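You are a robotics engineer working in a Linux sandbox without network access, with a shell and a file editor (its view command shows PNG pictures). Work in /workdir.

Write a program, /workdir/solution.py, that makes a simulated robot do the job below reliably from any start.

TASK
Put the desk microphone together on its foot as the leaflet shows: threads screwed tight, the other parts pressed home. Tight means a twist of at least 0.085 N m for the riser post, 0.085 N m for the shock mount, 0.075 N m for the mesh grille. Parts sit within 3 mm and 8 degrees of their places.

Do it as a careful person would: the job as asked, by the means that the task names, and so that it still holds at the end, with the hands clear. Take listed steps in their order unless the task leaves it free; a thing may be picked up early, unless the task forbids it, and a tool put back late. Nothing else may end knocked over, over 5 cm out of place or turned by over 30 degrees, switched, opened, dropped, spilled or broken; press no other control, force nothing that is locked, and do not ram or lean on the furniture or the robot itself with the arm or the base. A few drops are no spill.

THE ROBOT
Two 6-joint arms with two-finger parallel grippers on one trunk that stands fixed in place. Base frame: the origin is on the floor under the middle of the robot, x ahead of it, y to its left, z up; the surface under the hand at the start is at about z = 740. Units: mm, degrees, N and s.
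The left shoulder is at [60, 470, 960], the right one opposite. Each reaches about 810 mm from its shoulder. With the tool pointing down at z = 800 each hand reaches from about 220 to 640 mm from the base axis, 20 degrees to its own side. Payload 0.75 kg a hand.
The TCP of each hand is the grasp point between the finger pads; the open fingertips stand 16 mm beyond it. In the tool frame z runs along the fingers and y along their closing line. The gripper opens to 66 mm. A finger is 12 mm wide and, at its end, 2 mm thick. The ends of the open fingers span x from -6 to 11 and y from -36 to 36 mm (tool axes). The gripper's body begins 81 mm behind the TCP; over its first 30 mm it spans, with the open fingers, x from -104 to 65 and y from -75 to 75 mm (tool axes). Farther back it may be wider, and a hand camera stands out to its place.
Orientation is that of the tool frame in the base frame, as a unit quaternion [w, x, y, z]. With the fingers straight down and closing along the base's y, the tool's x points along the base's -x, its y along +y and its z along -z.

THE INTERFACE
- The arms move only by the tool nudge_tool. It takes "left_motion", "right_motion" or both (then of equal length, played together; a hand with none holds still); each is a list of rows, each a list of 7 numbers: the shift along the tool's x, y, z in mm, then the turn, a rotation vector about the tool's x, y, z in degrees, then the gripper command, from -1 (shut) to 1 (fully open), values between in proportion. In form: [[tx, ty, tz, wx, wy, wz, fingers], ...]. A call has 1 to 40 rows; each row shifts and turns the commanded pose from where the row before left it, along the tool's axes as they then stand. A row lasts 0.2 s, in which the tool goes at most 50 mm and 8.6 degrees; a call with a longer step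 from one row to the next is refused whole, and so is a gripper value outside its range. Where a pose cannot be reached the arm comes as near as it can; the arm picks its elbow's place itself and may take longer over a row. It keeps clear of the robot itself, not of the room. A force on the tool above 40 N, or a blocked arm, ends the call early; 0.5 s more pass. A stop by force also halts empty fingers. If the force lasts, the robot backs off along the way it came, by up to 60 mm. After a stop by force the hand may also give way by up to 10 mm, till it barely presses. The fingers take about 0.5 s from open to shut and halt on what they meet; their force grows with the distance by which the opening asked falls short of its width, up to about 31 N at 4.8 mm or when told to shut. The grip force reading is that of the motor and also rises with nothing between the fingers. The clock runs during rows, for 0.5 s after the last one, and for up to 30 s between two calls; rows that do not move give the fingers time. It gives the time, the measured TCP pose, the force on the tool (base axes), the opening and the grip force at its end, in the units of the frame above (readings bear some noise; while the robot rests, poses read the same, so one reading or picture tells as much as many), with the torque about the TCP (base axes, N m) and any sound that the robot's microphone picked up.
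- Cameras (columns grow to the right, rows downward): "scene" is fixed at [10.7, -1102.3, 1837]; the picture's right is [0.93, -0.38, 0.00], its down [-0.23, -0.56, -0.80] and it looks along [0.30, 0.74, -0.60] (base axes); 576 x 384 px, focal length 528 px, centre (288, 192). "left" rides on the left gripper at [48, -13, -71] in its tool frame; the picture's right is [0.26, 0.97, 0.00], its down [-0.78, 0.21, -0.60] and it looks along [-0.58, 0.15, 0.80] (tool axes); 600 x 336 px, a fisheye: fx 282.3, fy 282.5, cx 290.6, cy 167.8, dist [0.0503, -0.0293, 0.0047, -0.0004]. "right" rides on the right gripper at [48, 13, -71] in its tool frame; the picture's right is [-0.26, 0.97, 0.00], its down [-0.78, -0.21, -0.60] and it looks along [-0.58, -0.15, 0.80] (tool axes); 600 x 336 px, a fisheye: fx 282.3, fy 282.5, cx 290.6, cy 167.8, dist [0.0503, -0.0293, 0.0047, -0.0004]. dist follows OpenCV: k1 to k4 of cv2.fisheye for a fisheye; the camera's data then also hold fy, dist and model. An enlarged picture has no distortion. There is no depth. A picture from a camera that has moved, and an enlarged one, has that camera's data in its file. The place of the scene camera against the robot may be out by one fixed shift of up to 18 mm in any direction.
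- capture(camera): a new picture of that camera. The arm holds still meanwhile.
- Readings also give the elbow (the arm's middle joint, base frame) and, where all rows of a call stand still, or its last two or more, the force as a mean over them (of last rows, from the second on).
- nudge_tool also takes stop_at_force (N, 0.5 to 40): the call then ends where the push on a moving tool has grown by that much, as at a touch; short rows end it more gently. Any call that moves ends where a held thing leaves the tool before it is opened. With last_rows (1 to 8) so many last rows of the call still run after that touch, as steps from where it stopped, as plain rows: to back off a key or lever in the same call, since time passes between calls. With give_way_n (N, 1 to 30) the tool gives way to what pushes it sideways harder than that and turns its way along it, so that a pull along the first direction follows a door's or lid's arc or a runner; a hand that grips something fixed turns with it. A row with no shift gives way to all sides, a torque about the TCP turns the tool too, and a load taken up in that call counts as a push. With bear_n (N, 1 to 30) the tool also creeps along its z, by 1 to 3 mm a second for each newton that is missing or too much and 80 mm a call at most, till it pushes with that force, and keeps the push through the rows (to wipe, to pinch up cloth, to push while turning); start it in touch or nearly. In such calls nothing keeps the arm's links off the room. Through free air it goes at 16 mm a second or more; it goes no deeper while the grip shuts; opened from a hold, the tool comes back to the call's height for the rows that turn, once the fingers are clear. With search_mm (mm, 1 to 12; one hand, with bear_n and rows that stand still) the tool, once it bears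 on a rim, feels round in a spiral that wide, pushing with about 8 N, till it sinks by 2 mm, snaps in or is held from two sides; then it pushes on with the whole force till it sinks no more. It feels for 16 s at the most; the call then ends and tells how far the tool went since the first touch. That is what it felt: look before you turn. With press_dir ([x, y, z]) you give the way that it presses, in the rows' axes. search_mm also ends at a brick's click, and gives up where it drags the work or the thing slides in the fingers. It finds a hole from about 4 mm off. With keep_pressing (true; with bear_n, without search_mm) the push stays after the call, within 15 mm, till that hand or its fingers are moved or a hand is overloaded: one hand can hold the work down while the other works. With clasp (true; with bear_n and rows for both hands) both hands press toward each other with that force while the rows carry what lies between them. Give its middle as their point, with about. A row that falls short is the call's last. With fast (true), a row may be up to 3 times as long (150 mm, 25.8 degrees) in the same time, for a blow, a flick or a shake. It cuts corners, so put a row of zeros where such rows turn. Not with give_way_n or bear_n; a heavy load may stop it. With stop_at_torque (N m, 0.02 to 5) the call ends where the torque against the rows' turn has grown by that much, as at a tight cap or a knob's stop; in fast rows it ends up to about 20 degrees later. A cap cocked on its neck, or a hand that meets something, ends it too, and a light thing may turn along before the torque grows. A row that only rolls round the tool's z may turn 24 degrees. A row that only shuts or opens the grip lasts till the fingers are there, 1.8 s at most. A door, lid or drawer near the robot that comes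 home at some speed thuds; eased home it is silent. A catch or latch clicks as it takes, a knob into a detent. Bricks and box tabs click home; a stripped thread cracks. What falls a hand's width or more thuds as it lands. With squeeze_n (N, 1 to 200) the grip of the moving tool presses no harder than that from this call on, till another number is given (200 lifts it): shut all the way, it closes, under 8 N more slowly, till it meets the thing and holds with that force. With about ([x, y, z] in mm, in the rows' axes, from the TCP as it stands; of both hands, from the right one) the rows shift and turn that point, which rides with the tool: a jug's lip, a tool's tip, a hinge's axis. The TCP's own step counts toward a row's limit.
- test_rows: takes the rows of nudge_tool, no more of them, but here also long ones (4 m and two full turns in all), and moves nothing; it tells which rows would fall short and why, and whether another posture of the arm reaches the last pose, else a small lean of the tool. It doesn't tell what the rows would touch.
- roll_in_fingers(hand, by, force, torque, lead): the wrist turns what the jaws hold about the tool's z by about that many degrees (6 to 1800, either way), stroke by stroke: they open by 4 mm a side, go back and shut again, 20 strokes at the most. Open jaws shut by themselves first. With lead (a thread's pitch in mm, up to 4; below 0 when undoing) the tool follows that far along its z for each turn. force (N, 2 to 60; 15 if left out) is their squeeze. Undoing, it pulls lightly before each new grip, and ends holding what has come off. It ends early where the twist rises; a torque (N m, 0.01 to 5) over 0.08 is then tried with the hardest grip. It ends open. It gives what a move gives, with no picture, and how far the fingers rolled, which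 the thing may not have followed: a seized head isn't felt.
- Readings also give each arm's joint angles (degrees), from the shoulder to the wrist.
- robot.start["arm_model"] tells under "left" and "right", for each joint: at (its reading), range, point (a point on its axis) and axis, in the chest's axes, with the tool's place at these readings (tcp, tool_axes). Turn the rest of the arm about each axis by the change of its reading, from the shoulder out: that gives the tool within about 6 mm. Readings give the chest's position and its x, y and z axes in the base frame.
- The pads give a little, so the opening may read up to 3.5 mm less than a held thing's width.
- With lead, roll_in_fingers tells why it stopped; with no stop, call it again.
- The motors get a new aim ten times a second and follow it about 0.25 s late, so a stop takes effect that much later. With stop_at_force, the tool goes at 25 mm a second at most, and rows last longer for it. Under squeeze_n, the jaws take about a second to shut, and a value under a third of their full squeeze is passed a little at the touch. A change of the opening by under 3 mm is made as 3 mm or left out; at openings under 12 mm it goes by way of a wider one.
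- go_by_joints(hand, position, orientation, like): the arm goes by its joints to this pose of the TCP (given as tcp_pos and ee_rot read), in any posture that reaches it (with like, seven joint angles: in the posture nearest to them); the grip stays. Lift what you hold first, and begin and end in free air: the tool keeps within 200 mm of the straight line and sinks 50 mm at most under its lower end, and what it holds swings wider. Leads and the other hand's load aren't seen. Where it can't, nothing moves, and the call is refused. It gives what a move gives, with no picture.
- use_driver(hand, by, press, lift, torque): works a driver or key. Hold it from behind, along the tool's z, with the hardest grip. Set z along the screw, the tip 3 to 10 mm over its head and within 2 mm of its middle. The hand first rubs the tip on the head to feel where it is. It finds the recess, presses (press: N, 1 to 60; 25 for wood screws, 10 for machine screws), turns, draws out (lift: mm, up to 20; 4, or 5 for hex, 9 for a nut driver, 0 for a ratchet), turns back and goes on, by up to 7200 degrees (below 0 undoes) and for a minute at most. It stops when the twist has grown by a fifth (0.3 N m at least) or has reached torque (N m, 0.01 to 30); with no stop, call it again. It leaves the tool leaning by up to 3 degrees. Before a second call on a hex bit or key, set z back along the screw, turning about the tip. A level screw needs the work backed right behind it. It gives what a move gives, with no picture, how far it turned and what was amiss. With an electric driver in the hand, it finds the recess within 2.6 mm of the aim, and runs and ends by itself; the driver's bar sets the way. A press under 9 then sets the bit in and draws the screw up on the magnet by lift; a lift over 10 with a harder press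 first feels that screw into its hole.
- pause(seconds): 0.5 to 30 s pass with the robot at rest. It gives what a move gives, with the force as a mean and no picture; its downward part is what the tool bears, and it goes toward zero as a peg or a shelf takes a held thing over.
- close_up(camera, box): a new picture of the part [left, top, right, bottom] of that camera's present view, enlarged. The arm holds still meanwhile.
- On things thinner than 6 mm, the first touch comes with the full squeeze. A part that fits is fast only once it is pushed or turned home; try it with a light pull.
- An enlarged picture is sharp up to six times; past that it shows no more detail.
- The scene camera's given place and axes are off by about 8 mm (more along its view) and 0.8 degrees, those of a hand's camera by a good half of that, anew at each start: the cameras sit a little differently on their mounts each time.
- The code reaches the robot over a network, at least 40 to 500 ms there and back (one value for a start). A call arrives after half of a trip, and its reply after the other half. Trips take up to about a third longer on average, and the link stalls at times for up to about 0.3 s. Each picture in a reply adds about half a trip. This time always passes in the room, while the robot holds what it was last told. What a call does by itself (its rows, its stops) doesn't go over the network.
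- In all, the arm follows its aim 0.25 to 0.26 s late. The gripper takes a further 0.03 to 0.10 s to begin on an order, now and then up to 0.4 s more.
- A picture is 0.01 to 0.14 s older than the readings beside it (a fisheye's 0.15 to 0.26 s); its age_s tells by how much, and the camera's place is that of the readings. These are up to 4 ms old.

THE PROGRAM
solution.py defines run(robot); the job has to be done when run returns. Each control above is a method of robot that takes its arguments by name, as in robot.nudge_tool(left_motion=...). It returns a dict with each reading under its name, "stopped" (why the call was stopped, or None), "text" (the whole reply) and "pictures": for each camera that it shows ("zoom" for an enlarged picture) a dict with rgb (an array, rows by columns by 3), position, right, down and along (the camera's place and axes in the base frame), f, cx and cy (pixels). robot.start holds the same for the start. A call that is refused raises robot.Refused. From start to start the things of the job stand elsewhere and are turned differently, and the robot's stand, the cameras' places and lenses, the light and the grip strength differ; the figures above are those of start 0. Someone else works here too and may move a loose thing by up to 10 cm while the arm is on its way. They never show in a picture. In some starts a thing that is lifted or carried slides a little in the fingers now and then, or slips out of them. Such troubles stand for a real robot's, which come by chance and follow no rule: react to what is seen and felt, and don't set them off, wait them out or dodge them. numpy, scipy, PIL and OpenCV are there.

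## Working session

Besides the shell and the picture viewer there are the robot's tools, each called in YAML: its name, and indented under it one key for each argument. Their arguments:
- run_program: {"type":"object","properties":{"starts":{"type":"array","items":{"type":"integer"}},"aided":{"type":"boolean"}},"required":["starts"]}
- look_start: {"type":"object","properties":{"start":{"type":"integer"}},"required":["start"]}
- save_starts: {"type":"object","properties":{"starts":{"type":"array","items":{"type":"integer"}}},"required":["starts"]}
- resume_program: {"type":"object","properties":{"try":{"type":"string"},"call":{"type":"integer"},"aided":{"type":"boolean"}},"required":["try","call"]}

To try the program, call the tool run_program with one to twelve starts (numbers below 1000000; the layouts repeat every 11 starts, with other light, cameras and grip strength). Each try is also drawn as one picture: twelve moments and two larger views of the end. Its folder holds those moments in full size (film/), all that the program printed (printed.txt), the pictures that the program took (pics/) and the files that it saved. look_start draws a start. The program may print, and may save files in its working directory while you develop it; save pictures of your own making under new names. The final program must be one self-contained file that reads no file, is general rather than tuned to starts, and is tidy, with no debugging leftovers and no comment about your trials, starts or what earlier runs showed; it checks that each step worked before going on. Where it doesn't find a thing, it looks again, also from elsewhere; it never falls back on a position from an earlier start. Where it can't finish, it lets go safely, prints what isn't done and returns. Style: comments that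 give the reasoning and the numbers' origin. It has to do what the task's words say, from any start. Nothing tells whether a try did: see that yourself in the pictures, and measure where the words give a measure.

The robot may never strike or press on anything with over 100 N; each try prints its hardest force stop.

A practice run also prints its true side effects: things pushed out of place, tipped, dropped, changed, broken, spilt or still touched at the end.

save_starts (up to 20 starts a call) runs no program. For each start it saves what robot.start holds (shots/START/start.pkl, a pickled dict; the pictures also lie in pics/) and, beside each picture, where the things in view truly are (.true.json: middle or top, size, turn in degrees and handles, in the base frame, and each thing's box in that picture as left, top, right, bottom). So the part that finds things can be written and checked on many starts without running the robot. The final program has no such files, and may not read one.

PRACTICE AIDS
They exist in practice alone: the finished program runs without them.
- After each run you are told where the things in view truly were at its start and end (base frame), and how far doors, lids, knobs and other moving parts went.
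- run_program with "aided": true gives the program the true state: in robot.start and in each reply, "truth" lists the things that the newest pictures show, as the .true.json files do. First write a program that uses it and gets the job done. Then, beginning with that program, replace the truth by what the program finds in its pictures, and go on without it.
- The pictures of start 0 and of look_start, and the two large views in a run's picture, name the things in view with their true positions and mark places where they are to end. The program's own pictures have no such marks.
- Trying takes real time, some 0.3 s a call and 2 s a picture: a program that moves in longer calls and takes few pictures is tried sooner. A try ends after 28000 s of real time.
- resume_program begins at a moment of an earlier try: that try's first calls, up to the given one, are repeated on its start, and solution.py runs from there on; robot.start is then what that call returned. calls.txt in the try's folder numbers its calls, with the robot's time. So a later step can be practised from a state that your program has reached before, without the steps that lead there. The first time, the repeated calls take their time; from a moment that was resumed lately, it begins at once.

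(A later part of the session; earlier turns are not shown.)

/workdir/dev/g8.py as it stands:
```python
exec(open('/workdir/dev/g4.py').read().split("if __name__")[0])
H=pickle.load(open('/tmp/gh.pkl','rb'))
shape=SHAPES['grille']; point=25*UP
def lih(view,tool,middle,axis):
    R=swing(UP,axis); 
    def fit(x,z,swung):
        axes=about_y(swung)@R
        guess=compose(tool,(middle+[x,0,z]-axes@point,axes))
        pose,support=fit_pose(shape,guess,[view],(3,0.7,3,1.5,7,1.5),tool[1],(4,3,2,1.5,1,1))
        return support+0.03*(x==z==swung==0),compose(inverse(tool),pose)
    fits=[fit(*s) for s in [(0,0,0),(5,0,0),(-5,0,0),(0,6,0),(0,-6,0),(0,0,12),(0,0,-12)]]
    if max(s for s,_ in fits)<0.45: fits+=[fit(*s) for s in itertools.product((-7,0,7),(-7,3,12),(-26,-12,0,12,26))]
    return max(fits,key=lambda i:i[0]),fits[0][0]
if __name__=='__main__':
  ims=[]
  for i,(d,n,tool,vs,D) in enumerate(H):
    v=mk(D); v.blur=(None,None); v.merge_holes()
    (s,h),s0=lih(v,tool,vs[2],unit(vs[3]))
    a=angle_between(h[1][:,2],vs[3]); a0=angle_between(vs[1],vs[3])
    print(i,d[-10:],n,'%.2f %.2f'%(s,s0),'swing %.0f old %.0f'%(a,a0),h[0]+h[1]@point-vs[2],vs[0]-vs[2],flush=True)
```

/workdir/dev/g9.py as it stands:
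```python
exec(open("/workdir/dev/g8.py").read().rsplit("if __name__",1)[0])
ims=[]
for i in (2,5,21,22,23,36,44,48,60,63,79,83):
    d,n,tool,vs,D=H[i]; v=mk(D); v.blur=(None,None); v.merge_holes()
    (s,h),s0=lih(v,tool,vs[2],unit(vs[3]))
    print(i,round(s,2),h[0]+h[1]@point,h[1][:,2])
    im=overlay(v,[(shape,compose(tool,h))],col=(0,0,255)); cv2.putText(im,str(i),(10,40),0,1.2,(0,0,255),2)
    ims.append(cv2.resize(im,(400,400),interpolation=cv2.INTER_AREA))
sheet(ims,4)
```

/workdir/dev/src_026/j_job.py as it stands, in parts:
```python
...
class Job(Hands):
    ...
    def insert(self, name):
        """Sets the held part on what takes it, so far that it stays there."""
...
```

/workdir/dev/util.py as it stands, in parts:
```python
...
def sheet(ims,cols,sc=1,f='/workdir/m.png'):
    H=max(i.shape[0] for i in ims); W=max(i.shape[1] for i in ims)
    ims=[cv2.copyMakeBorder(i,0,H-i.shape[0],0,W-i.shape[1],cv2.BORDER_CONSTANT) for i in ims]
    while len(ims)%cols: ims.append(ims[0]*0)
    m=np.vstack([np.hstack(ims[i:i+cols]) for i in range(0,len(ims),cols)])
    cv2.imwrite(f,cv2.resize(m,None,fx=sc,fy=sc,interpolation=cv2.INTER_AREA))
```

View /workdir/m.png

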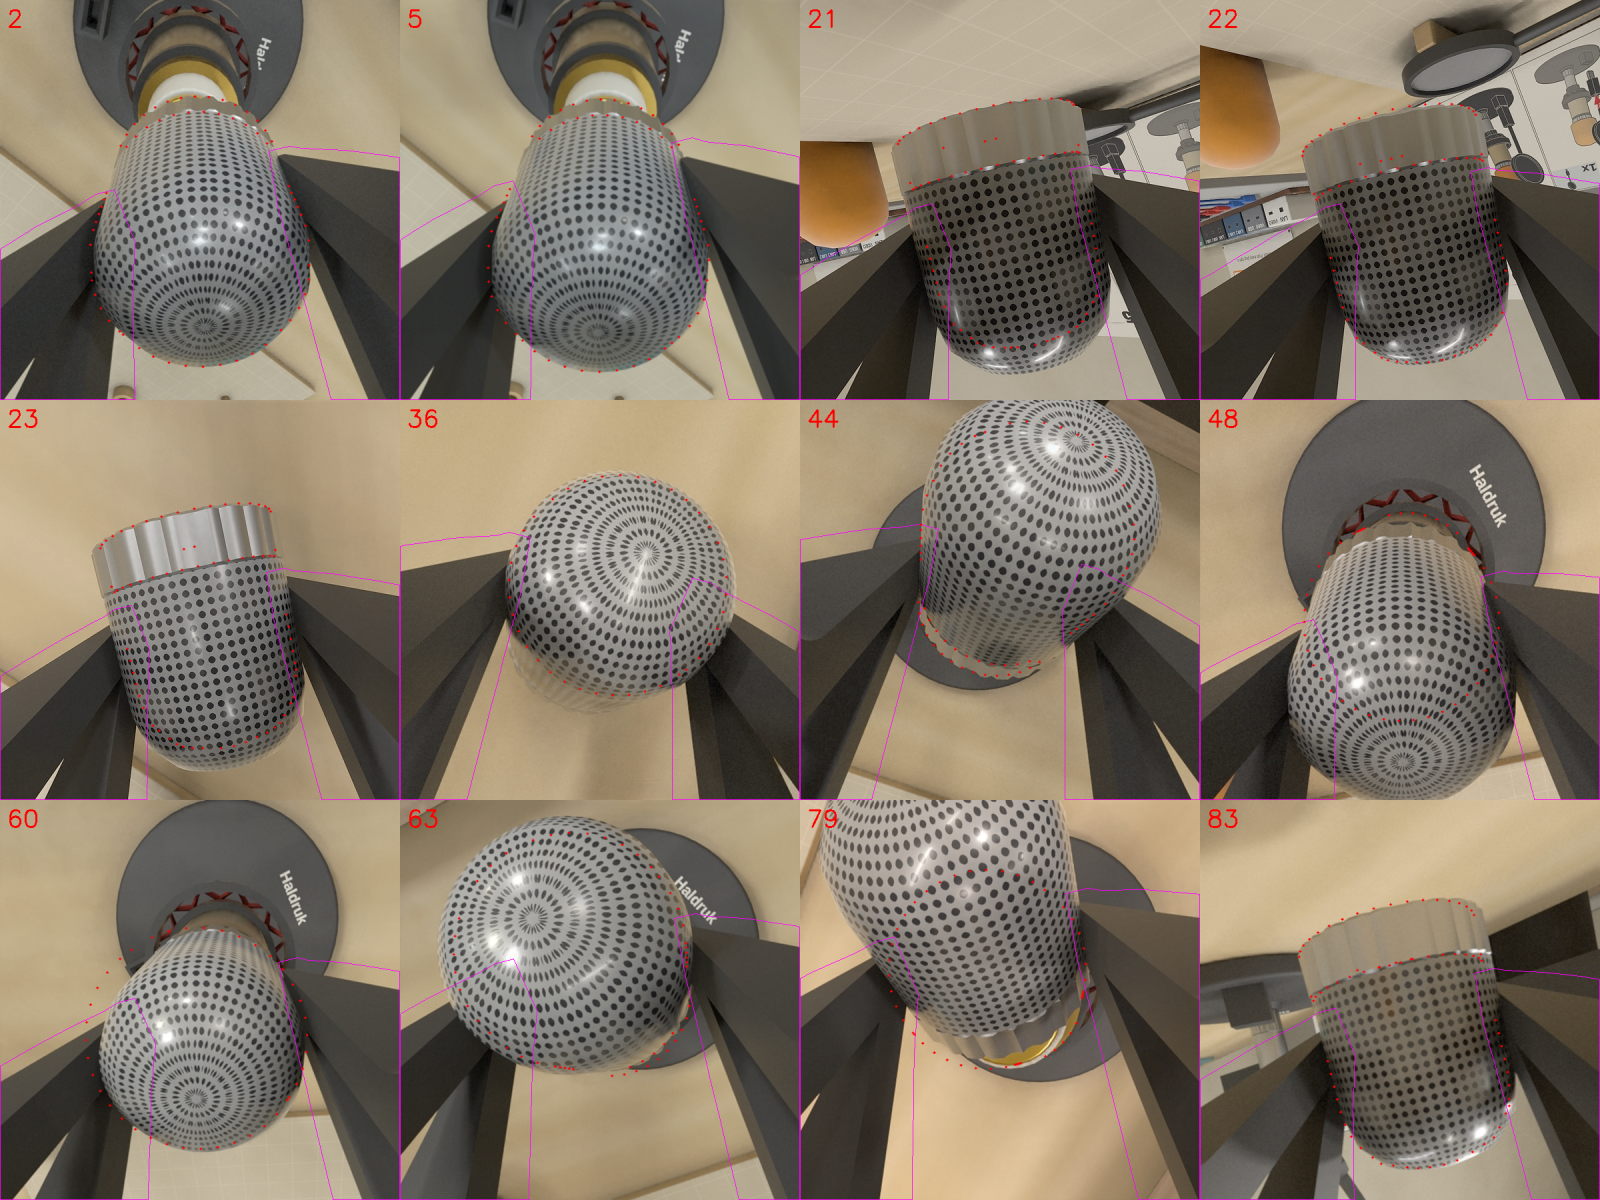

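```bash
cd /workdir && sed -i 's/v.blur=(None,None); v.merge_holes()/v.blur=(None,None); v.merge_holes(); v.hidden=v.hidden*0/' dev/g8.py dev/g9.py && python3 dev/g9.py && python3 dev/g8.py | awk '{printf "%s|", $0; if (NR%1==0) printf "\n"}' | cut -c1-75
```

```text
2 0.69 [3.44 0.15 2.8 ] [ 0.01  0.01 -1.  ]
5 0.63 [ 1.29 -0.02  1.46] [ 0.04 -0.   -1.  ]
21 0.64 [ 3.26  0.54 -0.24] [-0.89  0.01 -0.45]
22 0.59 [2.57 0.58 0.54] [-0.85  0.01 -0.52]
23 0.57 [2.49 0.61 1.78] [-0.88 -0.   -0.47]
36 0.58 [5.61 0.1  9.09] [ 0.59  0.   -0.81]
44 0.47 [13.27 -0.52  4.71] [ 0.82 -0.02 -0.58]
48 0.47 [ 3.91 -0.48 14.77] [-0.03  0.01 -1.  ]
60 0.56 [ 5.77 -0.28  1.63] [ 0.09  0.   -1.  ]
63 0.44 [10.05 -0.68  4.36] [ 0.66  0.01 -0.75]
79 0.48 [ 1.77 -0.24 16.64] [ 0.77  0.01 -0.64]
83 0.57 [1.01 0.07 4.51] [-0.83  0.02 -0.56]
0 25_start22 106 0.52 0.52 swing 4 old 1 [ 0.93  0.05 -0.8 ] [0.19 0.09 1. 
1 25_start22 110 0.59 0.57 swing 5 old 1 [ 0.41  0.16 -0.63] [ 1.   -0.22 -
2 25_start22 119 0.69 0.69 swing 1 old 2 [ 0.65  0.15 -0.76] [-0.62 -0.05  
3 25_start22 123 0.72 0.71 swing 1 old 2 [ 1.27  0.25 -2.94] [-0.28 -0.06 -
4 25_start23 42 0.54 0.54 swing 4 old 3 [ 0.18  0.18 -0.92] [-0.09  0.4  -0
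5 25_start23 128 0.63 0.59 swing 2 old 3 [-0.3  -0.02 -2.33] [ 0.17  0.05 -
6 25_start23 132 0.66 0.66 swing 1 old 4 [0.04 0.07 0.03] [1.54 0.33 5.04]|
7 25_start24 137 0.58 0.58 swing 1 old 3 [-0.36 -0.42  0.17] [-0.69 -0.33  
8 25_start24 141 0.62 0.62 swing 1 old 1 [ 1.76 -0.17 -0.1 ] [ 1.72 -0.29 -
9 25_start24 173 0.69 0.69 swing 2 old 1 [-0.5  -0.25 -0.53] [-1.59 -0.54 -
10 25_start24 177 0.69 0.69 swing 2 old 0 [ 1.04  0.14 -0.61] [-0.09 -0.14 
11 25_start25 34 0.53 0.53 swing 2 old 2 [ 0.31 -0.25  0.74] [ 0.25 -0.03  
12 25_start26 103 0.62 0.62 swing 4 old 3 [0.02 0.43 0.87] [0.   0.43 1.34]
13 25_start26 107 0.60 0.60 swing 2 old 11 [-0.31  0.56 -0.07] [-5.65  0.04
14 25_start26 111 0.60 0.60 swing 3 old 1 [ 3.25  0.15 -2.98] [ 2.51  0.3  
15 25_start26 112 0.66 0.66 swing 3 old 1 [ 1.31  0.35 -1.71] [ 0.31  0.17 
16 25_start26 116 0.74 0.72 swing 0 old 2 [ 1.37  0.31 -3.47] [ 0.14  0.21 
17 25_start27 107 0.62 0.62 swing 1 old 1 [-0.58  0.44 -0.07] [-0.67  0.22 
18 25_start27 111 0.57 0.53 swing 2 old 0 [ 0.89  0.5  -2.11] [-0.11 -0.05 
19 25_start27 115 0.67 0.67 swing 0 old 2 [-0.63  0.73 -0.2 ] [-1.48  0.28 
20 25_start27 119 0.73 0.63 swing 2 old 3 [ 1.    0.44 -4.41] [ 0.15  0.16 
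21 25_start28 95 0.64 0.61 swing 2 old 6 [ 1.13  0.54 -2.54] [ 2.41  0.16 -
22 25_start28 96 0.59 0.57 swing 10 old 3 [-1.97  0.42  1.07] [-1.65  0.51 
23 25_start28 97 0.57 0.57 swing 3 old 4 [-0.4  -0.06  1.02] [-0.6  -0.38  
24 25_start28 103 0.62 0.62 swing 1 old 2 [0.45 0.19 0.32] [-0.44  0.03  5.
25 25_start28 112 0.68 0.68 swing 1 old 3 [-0.09  0.68  0.13] [-0.94  0.49 
26 25_start28 116 0.77 0.77 swing 4 old 8 [ 0.44  0.39 -1.3 ] [-1.04  0.24 
27 25_start30 104 0.56 0.56 swing 3 old 29 [ 0.84  0.03 -1.59] [ 6.46 -0.34
28 25_start32 121 0.64 0.62 swing 1 old 0 [-1.08 -0.62 -2.18] [-1.34 -0.59 
29 25_start32 125 0.72 0.70 swing 1 old 25 [-1.3  -0.26 -1.5 ] [-0.47  0.19
30 25_start32 128 0.89 0.28 swing 1 old 3 [ 5.83 -0.24  4.45] [5.54 0.32 2.
31 25_start32 131 0.83 0.83 swing 1 old 1 [-0.8  -0.8   1.78] [-0.91 -0.14 
32 25_start32 132 0.78 0.78 swing 1 old 1 [-0.35 -0.96  1.13] [ 0.01 -0.28 
33 25_start32 133 0.76 0.76 swing 1 old 1 [-0.03 -0.75 -0.13] [-0.1  -0.47 
34 25_start32 134 0.84 0.79 swing 2 old 1 [ 0.18 -0.3  -1.57] [-0.05 -0.31 
35 25_start32 135 0.71 0.50 swing 1 old 9 [-0.97  0.73 -3.93] [-0.56  0.52 
36 26_start33 106 0.58 0.50 swing 11 old 11 [0.39 0.1  1.25] [-0.27  0.12  
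37 26_start33 110 0.68 0.64 swing 3 old 26 [-0.22  0.13 -2.29] [-0.05 -0.16
38 26_start33 113 0.68 0.16 swing 14 old 1 [ 6.75 -0.15  4.41] [7.64 0.08 9
39 26_start33 114 0.58 0.57 swing 10 old 13 [ 0.23 -0.07 -1.98] [-1.35  0.0
40 26_start33 115 0.69 0.69 swing 0 old 11 [ 0.45 -0.04 -1.68] [ 1.23 -0.13
41 26_start33 118 0.61 0.18 swing 8 old 1 [-4.96 -0.32 -8.3 ] [-6.   -0.4  
42 26_start33 119 0.51 0.46 swing 2 old 1 [ 1.48  0.33 -4.27] [ 2.11 -0.2  
43 26_start33 120 0.67 0.62 swing 1 old 2 [ 1.35  0.58 -3.79] [ 0.66  0.1  
44 26_start33 123 0.47 0.25 swing 27 old 14 [ 7.07  0.13 10.25] [ 0.69 -0.1
45 26_start34 42 0.60 0.60 swing 4 old 3 [-0.91  0.15  0.07] [-1.6  -0.13  
46 26_start35 114 0.60 0.60 swing 1 old 1 [ 1.83 -0.76  0.73] [ 1.81 -0.63 
47 26_start35 118 0.68 0.68 swing 1 old 11 [-0.56 -0.48 -0.56] [ 1.38 -0.38
48 26_start35 121 0.47 0.45 swing 13 old 3 [-0.98 -0.1   0.26] [ 0.46 -0.06
49 26_start35 122 0.56 0.40 swing 1 old 2 [-0.6   0.08 -6.8 ] [-1.36  0.01 
50 26_start36 34 0.60 0.59 swing 5 old 4 [-0.25  0.02 -0.62] [-0.15 -0.03 -
51 26_start36 110 0.67 0.67 swing 1 old 2 [ 0.6   0.26 -0.58] [-0.76 -0.06 
52 26_start36 114 0.72 0.72 swing 1 old 2 [ 0.97  0.25 -0.86] [-0.3  -0.08 
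53 26_start36 115 0.72 0.72 swing 4 old 1 [ 1.93  0.33 -2.56] [ 0.86  0.03 
54 26_start37 114 0.53 0.51 swing 10 old 1 [ 1.16 -0.09 -0.31] [0.94 0.08 0
55 26_start37 118 0.63 0.63 swing 3 old 2 [ 1.82  0.28 -2.54] [ 1.36  0.19 
56 26_start37 122 0.75 0.75 swing 1 old 1 [ 0.77  0.28 -0.65] [ 0.67  0.23 
57 26_start38 103 0.62 0.62 swing 1 old 1 [-0.76 -0.53 -0.6 ] [-0.91 -0.77 
58 26_start38 107 0.57 0.56 swing 6 old 2 [ 0.13 -0.39 -0.27] [-0.5  -0.55 
59 26_start38 111 0.65 0.61 swing 3 old 10 [ 0.44 -0.43 -2.48] [ 4.91  0.14
60 26_start38 114 0.56 0.56 swing 5 old 13 [-2.31 -0.42  3.38] [-8.12 -0.58
61 26_start38 115 0.52 0.52 swing 2 old 1 [ 0.78  0.2  -1.8 ] [ 0.7  -0.16 
62 26_start38 116 0.61 0.61 swing 0 old 0 [ 1.55 -0.15 -1.69] [ 0.29 -0.13 
63 26_start38 119 0.44 0.19 swing 17 old 13 [9.1  0.05 2.35] [7.42 0.26 2.5
64 26_start39 108 0.65 0.65 swing 5 old 5 [-0.05  0.48 -0.04] [-0.25  0.64 
65 26_start39 112 0.72 0.72 swing 3 old 1 [ 0.78  0.63 -0.89] [-0.37  0.41 
66 26_start39 116 0.78 0.78 swing 2 old 1 [ 1.2   0.36 -0.89] [-0.01  0.14 
67 26_start39 117 0.76 0.75 swing 1 old 7 [ 1.07  0.11 -2.45] [2.82 0.2  4.
68 26_start40 111 0.55 0.45 swing 1 old 3 [ 0.21 -0.25 -1.03] [-0.76 -0.97 
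69 26_start40 115 0.60 0.55 swing 1 old 26 [-0.2   0.02 -1.08] [-7.18 -0.17
70 26_start40 118 0.46 0.23 swing 1 old 15 [ 5.58 -0.53  1.27] [ 8.17 -0.05
71 26_start40 119 0.69 0.69 swing 2 old 2 [ 1.15 -0.07 -1.56] [ 0.75 -0.35 
72 26_start40 120 0.73 0.71 swing 11 old 12 [ 1.76  0.04 -0.81] [ 1.73  0.0
73 26_start40 123 0.70 0.70 swing 0 old 10 [0.1  0.2  0.07] [1.07 0.11 1.92
74 26_start41 115 0.57 0.55 swing 2 old 2 [-1.27 -0.14 -0.13] [-1.83 -0.22 
75 26_start41 119 0.64 0.64 swing 4 old 2 [ 0.06 -0.3  -0.2 ] [-0.71 -0.15 
76 26_start41 123 0.68 0.68 swing 1 old 1 [ 0.97 -0.22 -0.55] [ 0.24 -0.11 
77 26_start42 101 0.57 0.57 swing 4 old 3 [0.19 0.32 0.7 ] [0.24 0.24 0.95]
78 26_start42 105 0.58 0.58 swing 3 old 25 [ 0.85 -0.02 -1.28] [-8.   -0.2 
79 26_start42 108 0.48 0.19 swing 25 old 13 [ 6.56 -0.04 12.24] [-0.44 -0.0
80 26_start42 124 0.62 0.62 swing 4 old 3 [-0.71 -0.45  0.72] [-0.7  -0.41 
81 26_start42 128 0.60 0.60 swing 2 old 1 [ 1.28  0.17 -1.71] [ 0.61  0.03 
82 26_start42 132 0.71 0.69 swing 1 old 3 [ 0.75  0.16 -2.03] [ 1.51  0.18 
83 26_start43 104 0.57 0.57 swing 3 old 5 [-2.25  0.07  0.66] [-2.45  0.   
84 26_start43 105 0.57 0.57 swing 0 old 1 [ 0.34  0.1  -0.82] [ 0.24 -0.22 
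85 26_start43 106 0.52 0.52 swing 2 old 1 [-0.2   0.21 -0.78] [-0.3   0.4  
86 26_start43 117 0.62 0.62 swing 0 old 1 [-0.42  0.02  0.4 ] [-0.35  0.06 
87 26_start43 121 0.54 0.54 swing 2 old 2 [-1.67  0.37  0.61] [-1.82  0.24 
88 26_start43 125 0.52 0.52 swing 3 old 14 [-0.62  0.69 -0.54] [ 6.21  0.26
89 26_start43 128 0.67 0.47 swing 1 old 12 [-4.83  0.93  3.75] [-6.1   0.48
90 26_start43 129 0.68 0.42 swing 17 old 16 [ 0.9   0.4  -0.19] [1.04 0.45 
```

View /workdir/m.png

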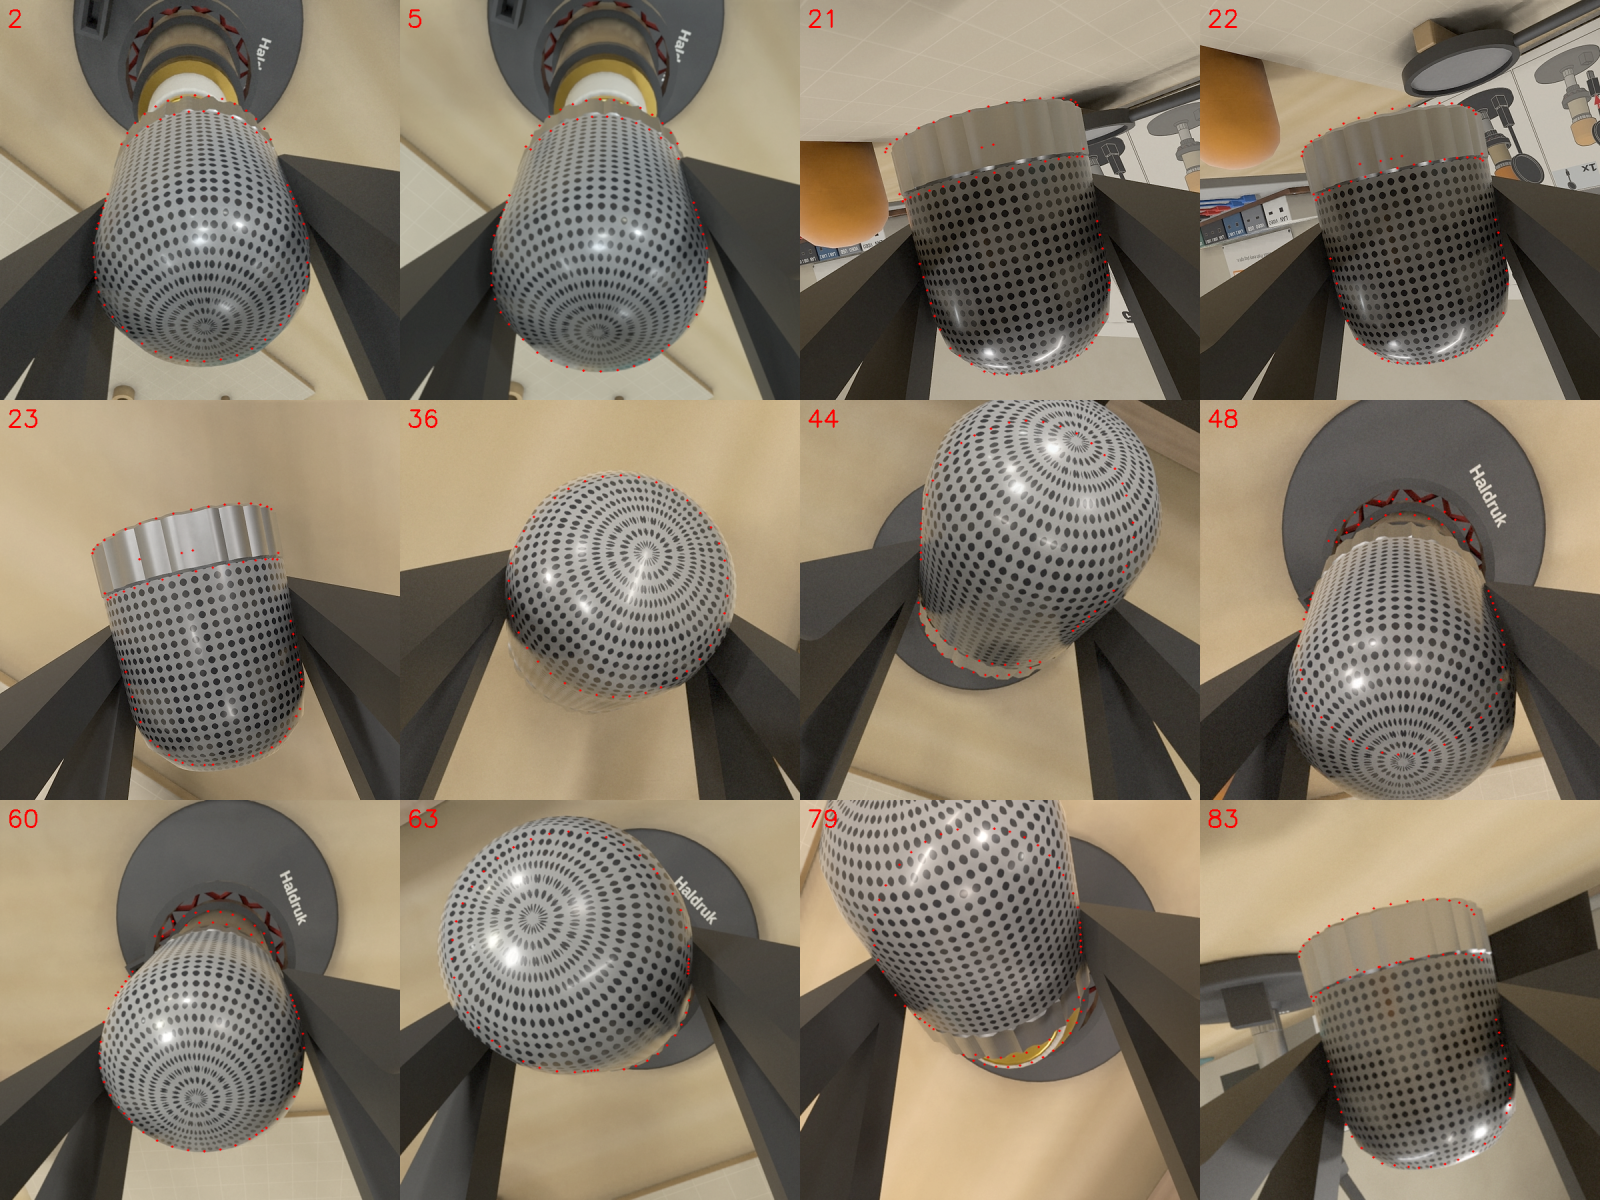

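```bash
cd /workdir && grep -l gh.pkl dev/*.py; cat dev/g6.py | head -30; grep -h "in hand capsule" -A1 runs/026_start34/dbg.txt | head -20
```

```text
dev/g6.py
dev/g7.py
dev/g8.py
exec(open('/workdir/dev/g4.py').read().split("if __name__")[0])
H=[]
for d in sorted(glob.glob('runs/02[56]_*')):
    ev=list(events(d,'in hand grille'))
    if not ev: continue
    W=V(d)
    for c,n,t in ev:
        v=W[n-1]; vs=vec(t); mount=v.arm.mount; tool=compose(v.pose,inverse(mount)); v.arm=None
        v.distance=norm(tool[0]+tool[1]@(vs[3]-0.3*25*vs[4])-v.pose[0])
        H.append((d,n,tool,vs[1:5],dict(v.__dict__)))
pickle.dump(H,open('/tmp/gh.pkl','wb')); print(len(H))
ims=[]
for d,n,tool,vs,D in H:
    if abs(vs[3][2])>0.85 and (d[-2:] in ('42','43','32','23')) and len(ims)<18:
        v=mk(D); merge(v,1.3,1); R=frame(vs[1],Y); P=compose(tool,(vs[0]-25*R[:,2],R))
        a=cv2.resize(overlay(v,[(SHAPES['grille'],P)],gamma=0.8),(300,300),interpolation=cv2.INTER_AREA); cv2.putText(a,d[-2:]+' %d'%n,(5,15),0,0.5,(0,0,255))
        ims+=[a,cv2.resize(np.ascontiguousarray(v.plain[...,::-1]),(300,300),interpolation=cv2.INTER_AREA)]
sheet(ims,6)
 456 101   in hand capsule [0.75, 0.6, 0.19, 0.71, 0.25, 0.45, 0.53, 0.75] [5.34 0.87 4.47] [-0.32 -0.   -0.95] was [4.19 0.   3.34] [-0.27 -0.   -0.96] 24.4
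 461 101 put capsule [ 27.12  29.16 112.76 -32.17  31.52  83.53] [-0.24  0.29 -0.71] [-3.4 -1.4  7.4]
--
 475 105   in hand capsule [0.81, 0.69, 0.19, 0.63, 0.34, 0.64, 0.78, 0.81] [4.33 0.31 2.14] [-0.03 -0.02 -1.  ] was [2.69 0.   1.87] [ 0. -0. -1.] 24.8
 482 108   confirm foot 0.6 [-1.74 -0.22 -1.13] [0. 0. 1.]
--
 495 109   in hand capsule [0.9, 0.42, 0.23, 0.62, 0.54, 0.7, 0.82, 0.9] [4.54 0.45 1.84] [-0.01 -0.03 -1.  ] was [4.33 0.31 2.14] [-0.03 -0.02 -1.  ] 24.8
 495 109   sunk? [1.   1.68 7.22] F [ 1.3  3.4 12.1] Tz -0.02 w 24.8 <302 8 900 y-63 t5> <302 7 756 y29 t0>
```

```bash
cd /workdir && for r in 023 024 025 026; do for d in runs/${r}_*; do echo "== $d"; awk '/STATE begin_foam/{f=1} /STATE begin_filter/{f=0} f' $d/dbg.txt | grep -E "width|down|TROUBLE|check|press 4|in hand" | cut -c1-170 | head -9; done; done 2>/dev/null | head -230
```

```text
== runs/023_start11
 761 155   width 35.5
 761 155 TROUBLE the fingers shut to 35.5 mm on the foam
 781 160   width 43.0
 784 161   in hand foam [0.17, 0.13, 0.14, 0.14, 0.15, 0.07] [4.59 0.11 5.68] [ 0.01 -0.   -1.  ] was [4.42 0.   4.73] [-0.01 -0.   -1.  ] 31.4
 784 161 TROUBLE the foam doesn't lie in the fingers as it should
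 788 162   in hand foam [0.1, 0.03, 0.06, 0.06, 0.04, 0.04] [ 4.75 -0.01  5.38] [ 0.02 -0.   -1.  ] was [4.42 0.   4.73] [-0.01 -0.   -1.  ] 30.6
 788 162 TROUBLE the foam doesn't lie in the fingers as it should
 792 163   in hand foam [0.1, 0.03, 0.06, 0.06, 0.04, 0.04] [ 4.69 -0.02  5.43] [ 0.02  0.   -1.  ] was [4.42 0.   4.73] [-0.01 -0.   -1.  ] 30.6
 792 163 TROUBLE the foam doesn't lie in the fingers as it should
== runs/023_start14
== runs/023_start20
== runs/023_start21
 711 143   width 35.0
 711 143 TROUBLE the fingers shut to 35.0 mm on the foam
 727 146   width 15.1
 745 153 TROUBLE there is no way to slide the foot
 756 156   width 0.0
 756 156 TROUBLE the fingers shut to 0.0 mm on the foot
 770 159   width 0.0
 770 159 TROUBLE the fingers shut to 0.0 mm on the foot
 783 162   width 0.0
== runs/024_start11
== runs/024_start12
== runs/024_start13
== runs/024_start14
== runs/024_start15
== runs/024_start16
== runs/024_start17
== runs/024_start18
== runs/024_start19
== runs/024_start20
== runs/024_start21
== runs/025_start22
 610 133 TROUBLE the right arm was stopped: stopped in row 3 (right hand): the held thing left the tool; the commanded pose is now the measured one
 629 138 TROUBLE the right arm was stopped: stopped in row 3 (right hand): the held thing left the tool; the commanded pose is now the measured one
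 652 143 TROUBLE the right arm was stopped: stopped in row 3 (right hand): the held thing left the tool; the commanded pose is now the measured one
 672 148 TROUBLE the right arm was stopped: stopped in row 3 (right hand): the held thing left the tool; the commanded pose is now the measured one
 691 153 TROUBLE the right arm was stopped: stopped in row 3 (right hand): the held thing left the tool; the commanded pose is now the measured one
    width = self.arm.grip(self.hold.width - FOAM_SQUASH if name == "foam" else 0, squeeze_n=squeeze)
== runs/025_start23
 741 165 TROUBLE the right arm was stopped: stopped in row 2 (right hand): the held thing left the tool; the commanded pose is now the measured one
 759 170 TROUBLE the right arm was stopped: stopped in row 2 (right hand): the held thing left the tool; the commanded pose is now the measured one
 778 175 TROUBLE the right arm was stopped: stopped in row 2 (right hand): the held thing left the tool; the commanded pose is now the measured one
 796 180 TROUBLE the right arm was stopped: stopped in row 1 (right hand): the held thing left the tool; the commanded pose is now the measured one
 815 185 TROUBLE the right arm was stopped: stopped in row 2 (right hand): the held thing left the tool; the commanded pose is now the measured one
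    width = self.arm.grip(self.hold.width - FOAM_SQUASH if name == "foam" else 0, squeeze_n=squeeze)
== runs/025_start24
 767 187   width 49.0
 768 187 TROUBLE the right arm was stopped: stopped in row 1 (right hand): the held thing left the tool; the commanded pose is now the measured one
 786 192 TROUBLE the right arm was stopped: stopped in row 3 (right hand): the held thing left the tool; the commanded pose is now the measured one
 804 197 TROUBLE the right arm was stopped: stopped in row 3 (right hand): the held thing left the tool; the commanded pose is now the measured one
 826 202   width 49.0
 827 202 TROUBLE the right arm was stopped: stopped in row 1 (right hand): the held thing left the tool; the commanded pose is now the measured one
 846 207 TROUBLE the right arm was stopped: stopped in row 3 (right hand): the held thing left the tool; the commanded pose is now the measured one
    width = self.arm.grip(self.hold.width - FOAM_SQUASH if name == "foam" else 0, squeeze_n=squeeze)
== runs/025_start25
== runs/025_start26
 605 125 TROUBLE the right arm was stopped: stopped in row 3 (right hand): the held thing left the tool; the commanded pose is now the measured one
 624 130   width 49.2
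 625 130 TROUBLE the right arm was stopped: stopped in row 9 (right hand): the held thing left the tool; the commanded pose is now the measured one
 645 135 TROUBLE the right arm was stopped: stopped in row 3 (right hand): the held thing left the tool; the commanded pose is now the measured one
 666 140 TROUBLE the right arm was stopped: stopped in row 3 (right hand): the held thing left the tool; the commanded pose is now the measured one
 685 145   width 49.2
 688 146   in hand foam [0.51, 0.3, 0.05, 0.36, 0.18, 0.33, 0.25, 0.51] [0.77 0.29 6.62] [-0.03  0.   -1.  ] was [1.93 0.   3.58] [ 0.  0. -1.] 49.2
 704 149   down [ 0.21  1.73 40.39] F [ 7.  12.1  2.2] Tz 0.03 w 49.2 <311 1 949 y-54 t3> <311 1 756 y25 t0>
 705 150   in hand foam [0.51, 0.17, 0.38, 0.37, 0.22, 0.31, 0.32, 0.51] [0.79 0.41 6.69] [-0.03 -0.   -1.  ] was [0.77 0.29 6.62] [-0.03  0.   -1.  ] 49.2
== runs/025_start27
 586 129 TROUBLE the right arm was stopped: stopped in row 2 (right hand): the held thing left the tool; the commanded pose is now the measured one
 604 134 TROUBLE the right arm was stopped: stopped in row 2 (right hand): the held thing left the tool; the commanded pose is now the measured one
 623 139 TROUBLE the right arm was stopped: stopped in row 2 (right hand): the held thing left the tool; the commanded pose is now the measured one
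 642 144 TROUBLE the right arm was stopped: stopped in row 1 (right hand): the held thing left the tool; the commanded pose is now the measured one
 660 149 TROUBLE the right arm was stopped: stopped in row 2 (right hand): the held thing left the tool; the commanded pose is now the measured one
    width = self.arm.grip(self.hold.width - FOAM_SQUASH if name == "foam" else 0, squeeze_n=squeeze)
== runs/025_start28
 594 126 TROUBLE the right arm was stopped: stopped in row 3 (right hand): the held thing left the tool; the commanded pose is now the measured one
 615 131 TROUBLE the right arm was stopped: stopped in row 3 (right hand): the held thing left the tool; the commanded pose is now the measured one
 635 136   width 49.1
 636 136 TROUBLE the right arm was stopped: stopped in row 1 (right hand): the held thing left the tool; the commanded pose is now the measured one
 654 141 TROUBLE the right arm was stopped: stopped in row 3 (right hand): the held thing left the tool; the commanded pose is now the measured one
 672 146   width 49.1
 673 146 TROUBLE the right arm was stopped: stopped in row 1 (right hand): the held thing left the tool; the commanded pose is now the measured one
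== runs/025_start29
== runs/025_start30
== runs/025_start31
== runs/025_start32
== runs/026_start33
 618 133   width 46.2
 639 136   down [ 0.68  1.76 30.46] F [5.  7.4 8.4] Tz 0.02 w 39.8 <300 8 952 y-159 t2> <300 6 756 y26 t0>
 645 138 check foam 0.21 [ 0.33  0.59 36.28] 1.7 foot [301.12   6.79 740.33] <335 222 767 y64 t90> <300 6 756 y26 t0>
 648 139 TROUBLE the foam is not where it was
 657 143 check foam 0.33 [-0.28  1.51 36.88] 0.9 foot [301.07   7.59 740.16] <335 222 767 y64 t90> <300 6 756 y26 t0>
 659 144 TROUBLE the foam is not where it was
 668 148 check foam 0.24 [ 0.05 -0.65  6.54] 0.3 foot [301.11   7.27 740.26] <335 222 767 y64 t90> <300 6 756 y26 t0>
 676 149   press 4 1.8 [ 0.33 -0.92  6.56] F [  6.11 -12.74   3.09] Tz 0.03 w 10.3 <335 222 767 y64 t90> <300 6 756 y26 t0>
 677 149   press 4 -1.8 [ 0.33 -0.92  6.56] F [  5.93 -12.11   2.73] Tz 0.00 w 10.3 <335 222 767 y64 t90> <300 6 756 y26 t0>
== runs/026_start34
== runs/026_start35
 623 132   width 43.7
 645 135   down [-1.75  1.97 37.07] F [4.  5.9 0.2] Tz -0.06 w 38.6 <298 9 956 y-47 t1> <300 8 756 y15 t0>
 651 137 check foam 0.35 [ 0.36  1.51 16.19] 3.0 foot [302.39   7.93 741.97] <301 16 934 y-46 t16> <300 8 756 y15 t0>
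 657 138   press 4 14.2 [-0.34  3.47 16.45] F [  5.73 -12.17   4.18] Tz 0.04 w 9.0 <301 16 933 y-45 t16> <300 8 756 y15 t0>
 658 138   press 4 10.6 [-0.34  3.47 16.45] F [  6.72 -12.13  18.58] Tz -0.01 w 9.0 <302 15 930 y-46 t14> <300 8 756 y15 t0>
 659 138   press 4 9.1 [-0.34  3.47 16.45] F [ 2.49 -5.78 13.35] Tz -0.03 w 8.7 <301 14 928 y-46 t13> <300 8 756 y15 t0>
 673 140 check foam 0.74 [ 0.07 -0.9   0.16] 4.0 foot [301.69   7.03 740.57] <300 10 918 y-45 t4> <300 9 756 y15 t0>
 677 141   press 4 -1.4 [-0.25  1.06  0.83] F [  8.01 -15.9    3.67] Tz 0.03 w 9.0 <300 10 918 y-45 t4> <300 9 756 y15 t0>
 678 141   press 4 -1.6 [-0.25  1.06  0.83] F [ 0.69 -2.44 10.66] Tz 0.02 w 9.0 <300 10 918 y-46 t4> <300 9 756 y15 t0> heard: snap
== runs/026_start36
 581 126   width 43.4
 598 129   width 43.9
 613 132   down [ 0.68  1.11 32.63] F [4.7 5.6 9.1] Tz -0.02 w 40.0 <305 10 952 y74 t1> <305 9 756 y24 t0>
 619 134 check foam 0.64 [-0.06 -0.24  1.08] 0.2 foot [301.03   8.4  740.63] <305 8 920 y76 t0> <305 9 756 y24 t0>
 627 135   press 4 1.9 [-0.84 -0.2   0.77] F [  6.97 -13.05   3.73] Tz 0.04 w 8.8 <305 8 920 y76 t0> <305 9 756 y24 t0>
 628 135   press 4 -0.4 [-0.84 -0.2   0.77] F [-2.19  4.21  5.56] Tz -0.07 w 8.8 <305 8 919 y76 t0> <305 9 756 y24 t0> heard: snap
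 634 137 check foam 0.65 [-0.12 -0.05  0.47] 0.4 foot [301.27   8.75 738.23] <305 9 919 y76 t0> <305 9 756 y24 t0>
== runs/026_start37
 592 132   width 46.8
 605 135   down [ 0.64  0.95 34.75] F [ 8.1 12.2  3.6] Tz 0.01 w 40.1 <305 6 953 y-71 t1> <305 5 756 y32 t0>
 611 137 check foam 0.33 [ 0.8   1.26 17.58] 1.7 foot [300.37   4.83 740.45] <308 11 933 y-69 t14> <305 5 756 y32 t0>
 618 138   press 4 15.3 [-0.74  2.08 17.58] F [  6.45 -12.24   3.66] Tz 0.02 w 10.3 <308 11 933 y-69 t14> <305 5 756 y32 t0>
 619 138   press 4 10.5 [-0.74  2.08 17.58] F [  7.72 -14.27   7.58] Tz 0.04 w 10.3 <308 11 932 y-69 t13> <305 5 756 y32 t0>
 620 138   press 4 6.7 [-0.74  2.08 17.58] F [  5.38 -10.98  16.04] Tz 0.06 w 10.3 <308 9 928 y-70 t12> <305 5 756 y32 t0>
 621 138   press 4 4.7 [-0.74  2.08 17.58] F [  5.35 -14.53  16.92] Tz 0.01 w 10.1 <308 9 926 y-70 t10> <305 5 756 y32 t0>
 630 138   press 44 -4.0 [-0.74  2.08 17.58] F [  3.69 -15.68  22.73] Tz -0.03 w 9.8 <306 8 917 y-70 t6> <305 6 756 y32 t0>
 636 140 check foam 0.67 [-0.31 -1.14 -0.05] 4.1 foot [299.45   4.41 739.76] <305 7 918 y-71 t5> <305 6 756 y32 t0>
== runs/026_start38
 600 129   width 46.4
 622 132   down [ 0.31  0.64 34.7 ] F [ 8.2 16.7  5.4] Tz 0.01 w 40.7 <301 12 952 y180 t1> <301 12 756 y20 t0>
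 628 134 check foam 0.32 [ 1.14  1.62 18.19] 0.6 foot [295.89   8.92 739.33] <305 17 935 y-175 t15> <301 12 756 y20 t0>
 634 135   press 4 16.1 [-1.5   2.46 18.21] F [  6.52 -13.92   4.39] Tz -0.01 w 8.6 <305 17 934 y-175 t15> <301 12 756 y20 t0>
 635 135   press 4 14.0 [-1.5   2.46 18.21] F [  6.62 -14.29   8.22] Tz -0.03 w 8.6 <305 17 932 y-175 t14> <301 12 756 y20 t0>
 651 137 check foam 0.61 [-0.38 -1.09 -0.53] 4.3 foot [294.67  10.96 737.83] <302 13 918 y-173 t5> <301 12 756 y20 t0>
 657 138   press 4 3.7 [-0.82  0.49  1.11] F [  5.85 -12.38   2.83] Tz -0.02 w 8.6 <302 13 918 y-173 t5> <301 12 756 y20 t0>
 658 138   press 4 -2.1 [-0.82  0.49  1.11] F [-1.91  3.57  1.77] Tz -0.01 w 8.6 <302 13 918 y-173 t4> <301 12 756 y20 t0>
 659 138   press 4 -2.1 [-0.82  0.49  1.11] F [  7.52 -13.84   4.5 ] Tz 0.04 w 8.6 <301 13 918 y-174 t4> <301 12 756 y20 t0>
== runs/026_start39
 546 126   width 43.7
 563 129   down [ 1.03  0.99 32.57] F [-1.3  0.2  6.3] Tz -0.02 w 39.6 <310 -3 952 y-105 t1> <310 -2 756 y29 t0>
 569 131 check foam 0.24 [-0.19 -0.96 12.63] 0.6 foot [304.77  -1.42 739.21] <301 -16 938 y-106 t29> <310 -2 756 y29 t0>
 576 132   press 4 17.2 [-1.98 -4.33 12.6 ] F [  6.74 -15.67  11.39] Tz -0.02 w 9.8 <301 -15 937 y-105 t29> <310 -2 756 y29 t0>
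 588 134 check foam 0.28 [ 0.17 -1.39 12.28] 1.4 foot [305.13  -0.97 738.05] <306 -10 933 y-106 t17> <310 -2 756 y29 t0>
 591 135 TROUBLE the foam is not where it was
 600 139 check foam 0.36 [-0.45  0.16 11.58] 1.7 foot [304.11  -1.36 740.1 ] <306 -10 933 y-106 t17> <310 -2 756 y29 t0>
 605 140   press 4 15.1 [-1.32 -0.54 11.69] F [  7.9  -15.79  10.03] Tz 0.01 w 9.6 <307 -10 933 y-106 t17> <310 -2 756 y29 t0>
 606 140   press 4 13.8 [-1.32 -0.54 11.69] F [  5.41 -10.39  20.52] Tz 0.05 w 9.6 <307 -10 932 y-106 t17> <310 -2 756 y29 t0>
== runs/026_start40
 632 133   width 43.8
 649 136   width 46.1
 665 139   down [ 0.96  2.7  41.48] F [ 6.8 14.7  8.5] Tz 0.00 w 39.2 <300 7 952 y-74 t1> <300 5 756 y36 t0>
 671 141 check foam 0.29 [ 1.35  2.07 17.99] 2.3 foot [299.22   6.09 738.86] <302 12 935 y-75 t14> <300 5 756 y36 t0>
 683 142   press 4 14.9 [ 2.54  4.06 18.01] F [ 4.49 -7.76  9.29] Tz -0.00 w 8.9 <302 11 933 y-76 t13> <300 5 756 y36 t0>
 684 142   press 4 11.6 [ 2.54  4.06 18.01] F [  6.77 -12.8   16.5 ] Tz 0.04 w 8.8 <302 10 930 y-76 t12> <300 5 756 y36 t0>
 685 142   press 4 9.9 [ 2.54  4.06 18.01] F [ 4.57 -9.3  13.73] Tz 0.03 w 8.8 <302 9 928 y-77 t10> <300 5 756 y36 t0>
 693 142   press 44 -0.8 [ 2.54  4.06 18.01] F [ 0.18 -9.24 29.28] Tz 0.09 w 8.3 <299 8 917 y-81 t7> <300 5 756 y36 t0>
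 699 144 check foam 0.56 [ 0.03 -1.19  0.51] 3.9 foot [301.69   7.11 740.23] <299 7 918 y-80 t5> <300 5 756 y36 t0>
== runs/026_start41
 594 133   width 45.5
 611 136   down [ 0.38 -0.51 41.73] F [3.6 7.8 6.3] Tz -0.04 w 39.0 <300 12 952 y-166 t1> <300 12 756 y32 t0>
 617 138 check foam 0.35 [ 1.53  1.7  17.77] 1.2 foot [301.98  14.58 741.21] <304 18 935 y-165 t14> <300 12 756 y32 t0>
 623 139   press 4 15.9 [-0.32  1.09 17.86] F [  6.17 -12.08   3.37] Tz 0.02 w 10.4 <304 18 935 y-165 t14> <300 12 756 y32 t0>
 624 139   press 4 11.6 [-0.32  1.09 17.86] F [  6.86 -14.01   7.27] Tz 0.00 w 10.4 <304 18 933 y-165 t14> <300 12 756 y32 t0>
 625 139   press 4 9.0 [-0.32  1.09 17.86] F [ 3.29 -6.77 15.09] Tz -0.03 w 10.4 <304 16 930 y-164 t13> <300 12 756 y32 t0>
 626 139   press 4 7.1 [-0.32  1.09 17.86] F [  4.   -10.13  18.69] Tz -0.05 w 10.1 <304 16 928 y-164 t12> <300 12 756 y32 t0>
 637 141 check foam 0.62 [-0.14 -0.    0.29] 0.2 foot [301.64  13.9  740.21] <300 12 919 y-161 t0> <300 12 756 y32 t0>
== runs/026_start42
 680 142   width 44.0
 703 145   down [-0.27  0.4  32.54] F [3.  5.6 8.4] Tz 0.07 w 40.3 <302 -10 952 y134 t1> <303 -10 756 y37 t0>
 709 147 check foam 0.16 [-0.48  0.21 17.1 ] 0.4 foot [296.63  -7.87 738.88] <269 -156 766 y171 t90> <303 -10 756 y37 t0>
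 709 147 TROUBLE the foam is not to be seen on the microphone
 718 151 check foam 0.2 [-0.36  2.   16.46] 2.1 foot [297.05  -8.66 738.44] <269 -156 766 y171 t90> <303 -10 756 y37 t0>
 718 151 TROUBLE the foam is not to be seen on the microphone
 743 161   width 43.0
 761 164   width 44.5
 779 167   width 45.4
== runs/026_start43
 656 145   width 43.2
 677 148   down [-0.89  1.05 35.13] F [ 8.4 15.7  4.7] Tz -0.01 w 40.3 <304 6 953 y-94 t1> <305 6 756 y29 t0>
 683 150 check foam 0.47 [-0.27 -0.05  0.96] 0.2 foot [304.79   6.26 739.56] <305 6 920 y-79 t0> <305 6 756 y29 t0>
 691 151   press 4 -0.5 [-2.11 -0.22  1.79] F [  6.81 -13.94   3.38] Tz 0.00 w 10.1 <305 6 920 y-79 t0> <305 6 756 y29 t0>
 692 151   press 4 -2.0 [-2.11 -0.22  1.79] F [ 4.18 -9.85 15.49] Tz -0.04 w 10.1 <305 6 919 y-79 t1> <305 6 756 y29 t0> heard: snap
 698 153 check foam 0.57 [-0.13  0.04 -0.44] 0.2 foot [303.22   6.53 739.18] <305 6 919 y-79 t0> <305 6 756 y29 t0>
```

```bash
cd /workdir && cat > /tmp/v.py <<'EOF'
import sys,glob,cv2
sys.path.insert(0,'/workdir/dev')
from util import *
ims=[]
for a in sys.argv[2:]:
    d,ns=a.split(':'); fs=sorted(glob.glob(f'/workdir/runs/{d}/pics/*zoom.png'),key=lambda f:int(f.split('/')[-1].split('_')[0]))
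    for n in ns.split(','):
        im=cv2.resize(cv2.imread(fs[int(n)-1]),(400,400),interpolation=cv2.INTER_AREA); cv2.putText(im,d[-2:]+':'+n,(5,20),0,0.7,(0,0,255),2); ims.append(im)
sheet(ims,int(sys.argv[1]))
EOF
python3 /tmp/v.py 4 026_start37:133,134,136,137 023_start11:161 025_start26:146,150 026_start39:130; ls runs/026_start37/film | head -20; grep -n -A14 "width 49.2" runs/025_start26/dbg.txt | tail -22 | cut -c1-220
```

```text
00_0s.png
01_35s.png
02_86s.png
03_156s.png
04_235s.png
05_334s.png
06_552s.png
07_774s.png
08_959s.png
09_1123s.png
10_1390s.png
11_1599s.png
211- 653 137 study foot 1.06 0.6 [305.87   1.13 739.59] [-0.  0.  1.] -65 <311 1 756 y25 t0>
212- 653 137 STATE begin_foam 653
213- 658 139 study foam 1.07 0.58 [ 533.45 -248.89  748.14] [ 0. -0.  1.] 91 <537 -250 778 y-80 t0>
214- 658 139 take foam right [ 25.14  46.61  70.97   0.08  62.56 -46.26] 0.1 [ 0.  0. 32.]
215- 660 140   confirm foam 0.63 [-0.33 -0.23  0.27] [0. 0. 1.]
216- 665 140   at [-0.31  0.18 -0.38] [2.8 1.5 3. ]
--
224: 685 145   width 49.2
225- 688 146   in hand foam [0.51, 0.3, 0.05, 0.36, 0.18, 0.33, 0.25, 0.51] [0.77 0.29 6.62] [-0.03  0.   -1.  ] was [1.93 0.   3.58] [ 0.  0. -1.] 49.2
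226- 695 149   confirm foot 0.57 [1.19 0.55 0.41] [-0.  0.  1.]
227- 698 149   hover 55.78333333333333 [ 0.22 -0.32  0.35] [62.29 36.4  52.68  0.01 89.07  2.29]
228- 703 149   hover 49 [ 0.57 -0.2  -0.84] [62.3  36.41 53.72  0.04 88.1   3.01]
229- 703 149 STATE hover_foam 703
230- 704 149   down [ 0.21  1.73 40.39] F [ 7.  12.1  2.2] Tz 0.03 w 49.2 <311 1 949 y-54 t3> <311 1 756 y25 t0>
231- 705 150   in hand foam [0.51, 0.17, 0.38, 0.37, 0.22, 0.31, 0.32, 0.51] [0.79 0.41 6.69] [-0.03 -0.   -1.  ] was [0.77 0.29 6.62] [-0.03  0.   -1.  ] 49.2
232- 705 150   on [ 0.85  1.08 40.15] F [ 7.  12.1  2.2] Tz 0.03 w 49.2 <311 1 949 y-54 t3> <311 1 756 y25 t0>
233- 706 150   press 4 27.6 [ 0.    0.   40.15] F [1.4  2.98 5.78] Tz 0.04 w 49.2 <312 1 944 y-51 t1> <311 1 756 y25 t0>
234- 707 150   press 4 17.2 [ 0.    0.   40.15] F [0.85 2.11 6.29] Tz -0.01 w 49.2 <312 1 944 y-50 t0> <311 1 756 y25 t0>
235- 708 150   press 4 6.7 [ 0.    0.   40.15] F [1.16 2.25 6.03] Tz -0.02 w 49.5 <312 1 944 y-49 t1> <311 1 756 y25 t0>
236- 716 152 check foam 0.62 [ 0.04 -0.21 13.03] 0.2 foot [307.62   2.06 739.64] <312 1 920 y-45 t0> <311 1 756 y25 t0>
237- 718 153   confirm foam 0.87 [-0.21 -0.49  0.66] [0. 0. 1.]
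238- 721 153   press 4 12.2 [-0.22 -0.74 13.69] F [ 7.99 14.38  5.26] Tz -0.00 w 10.6 <312 1 920 y-45 t0> <311 1 756 y25 t0>
```

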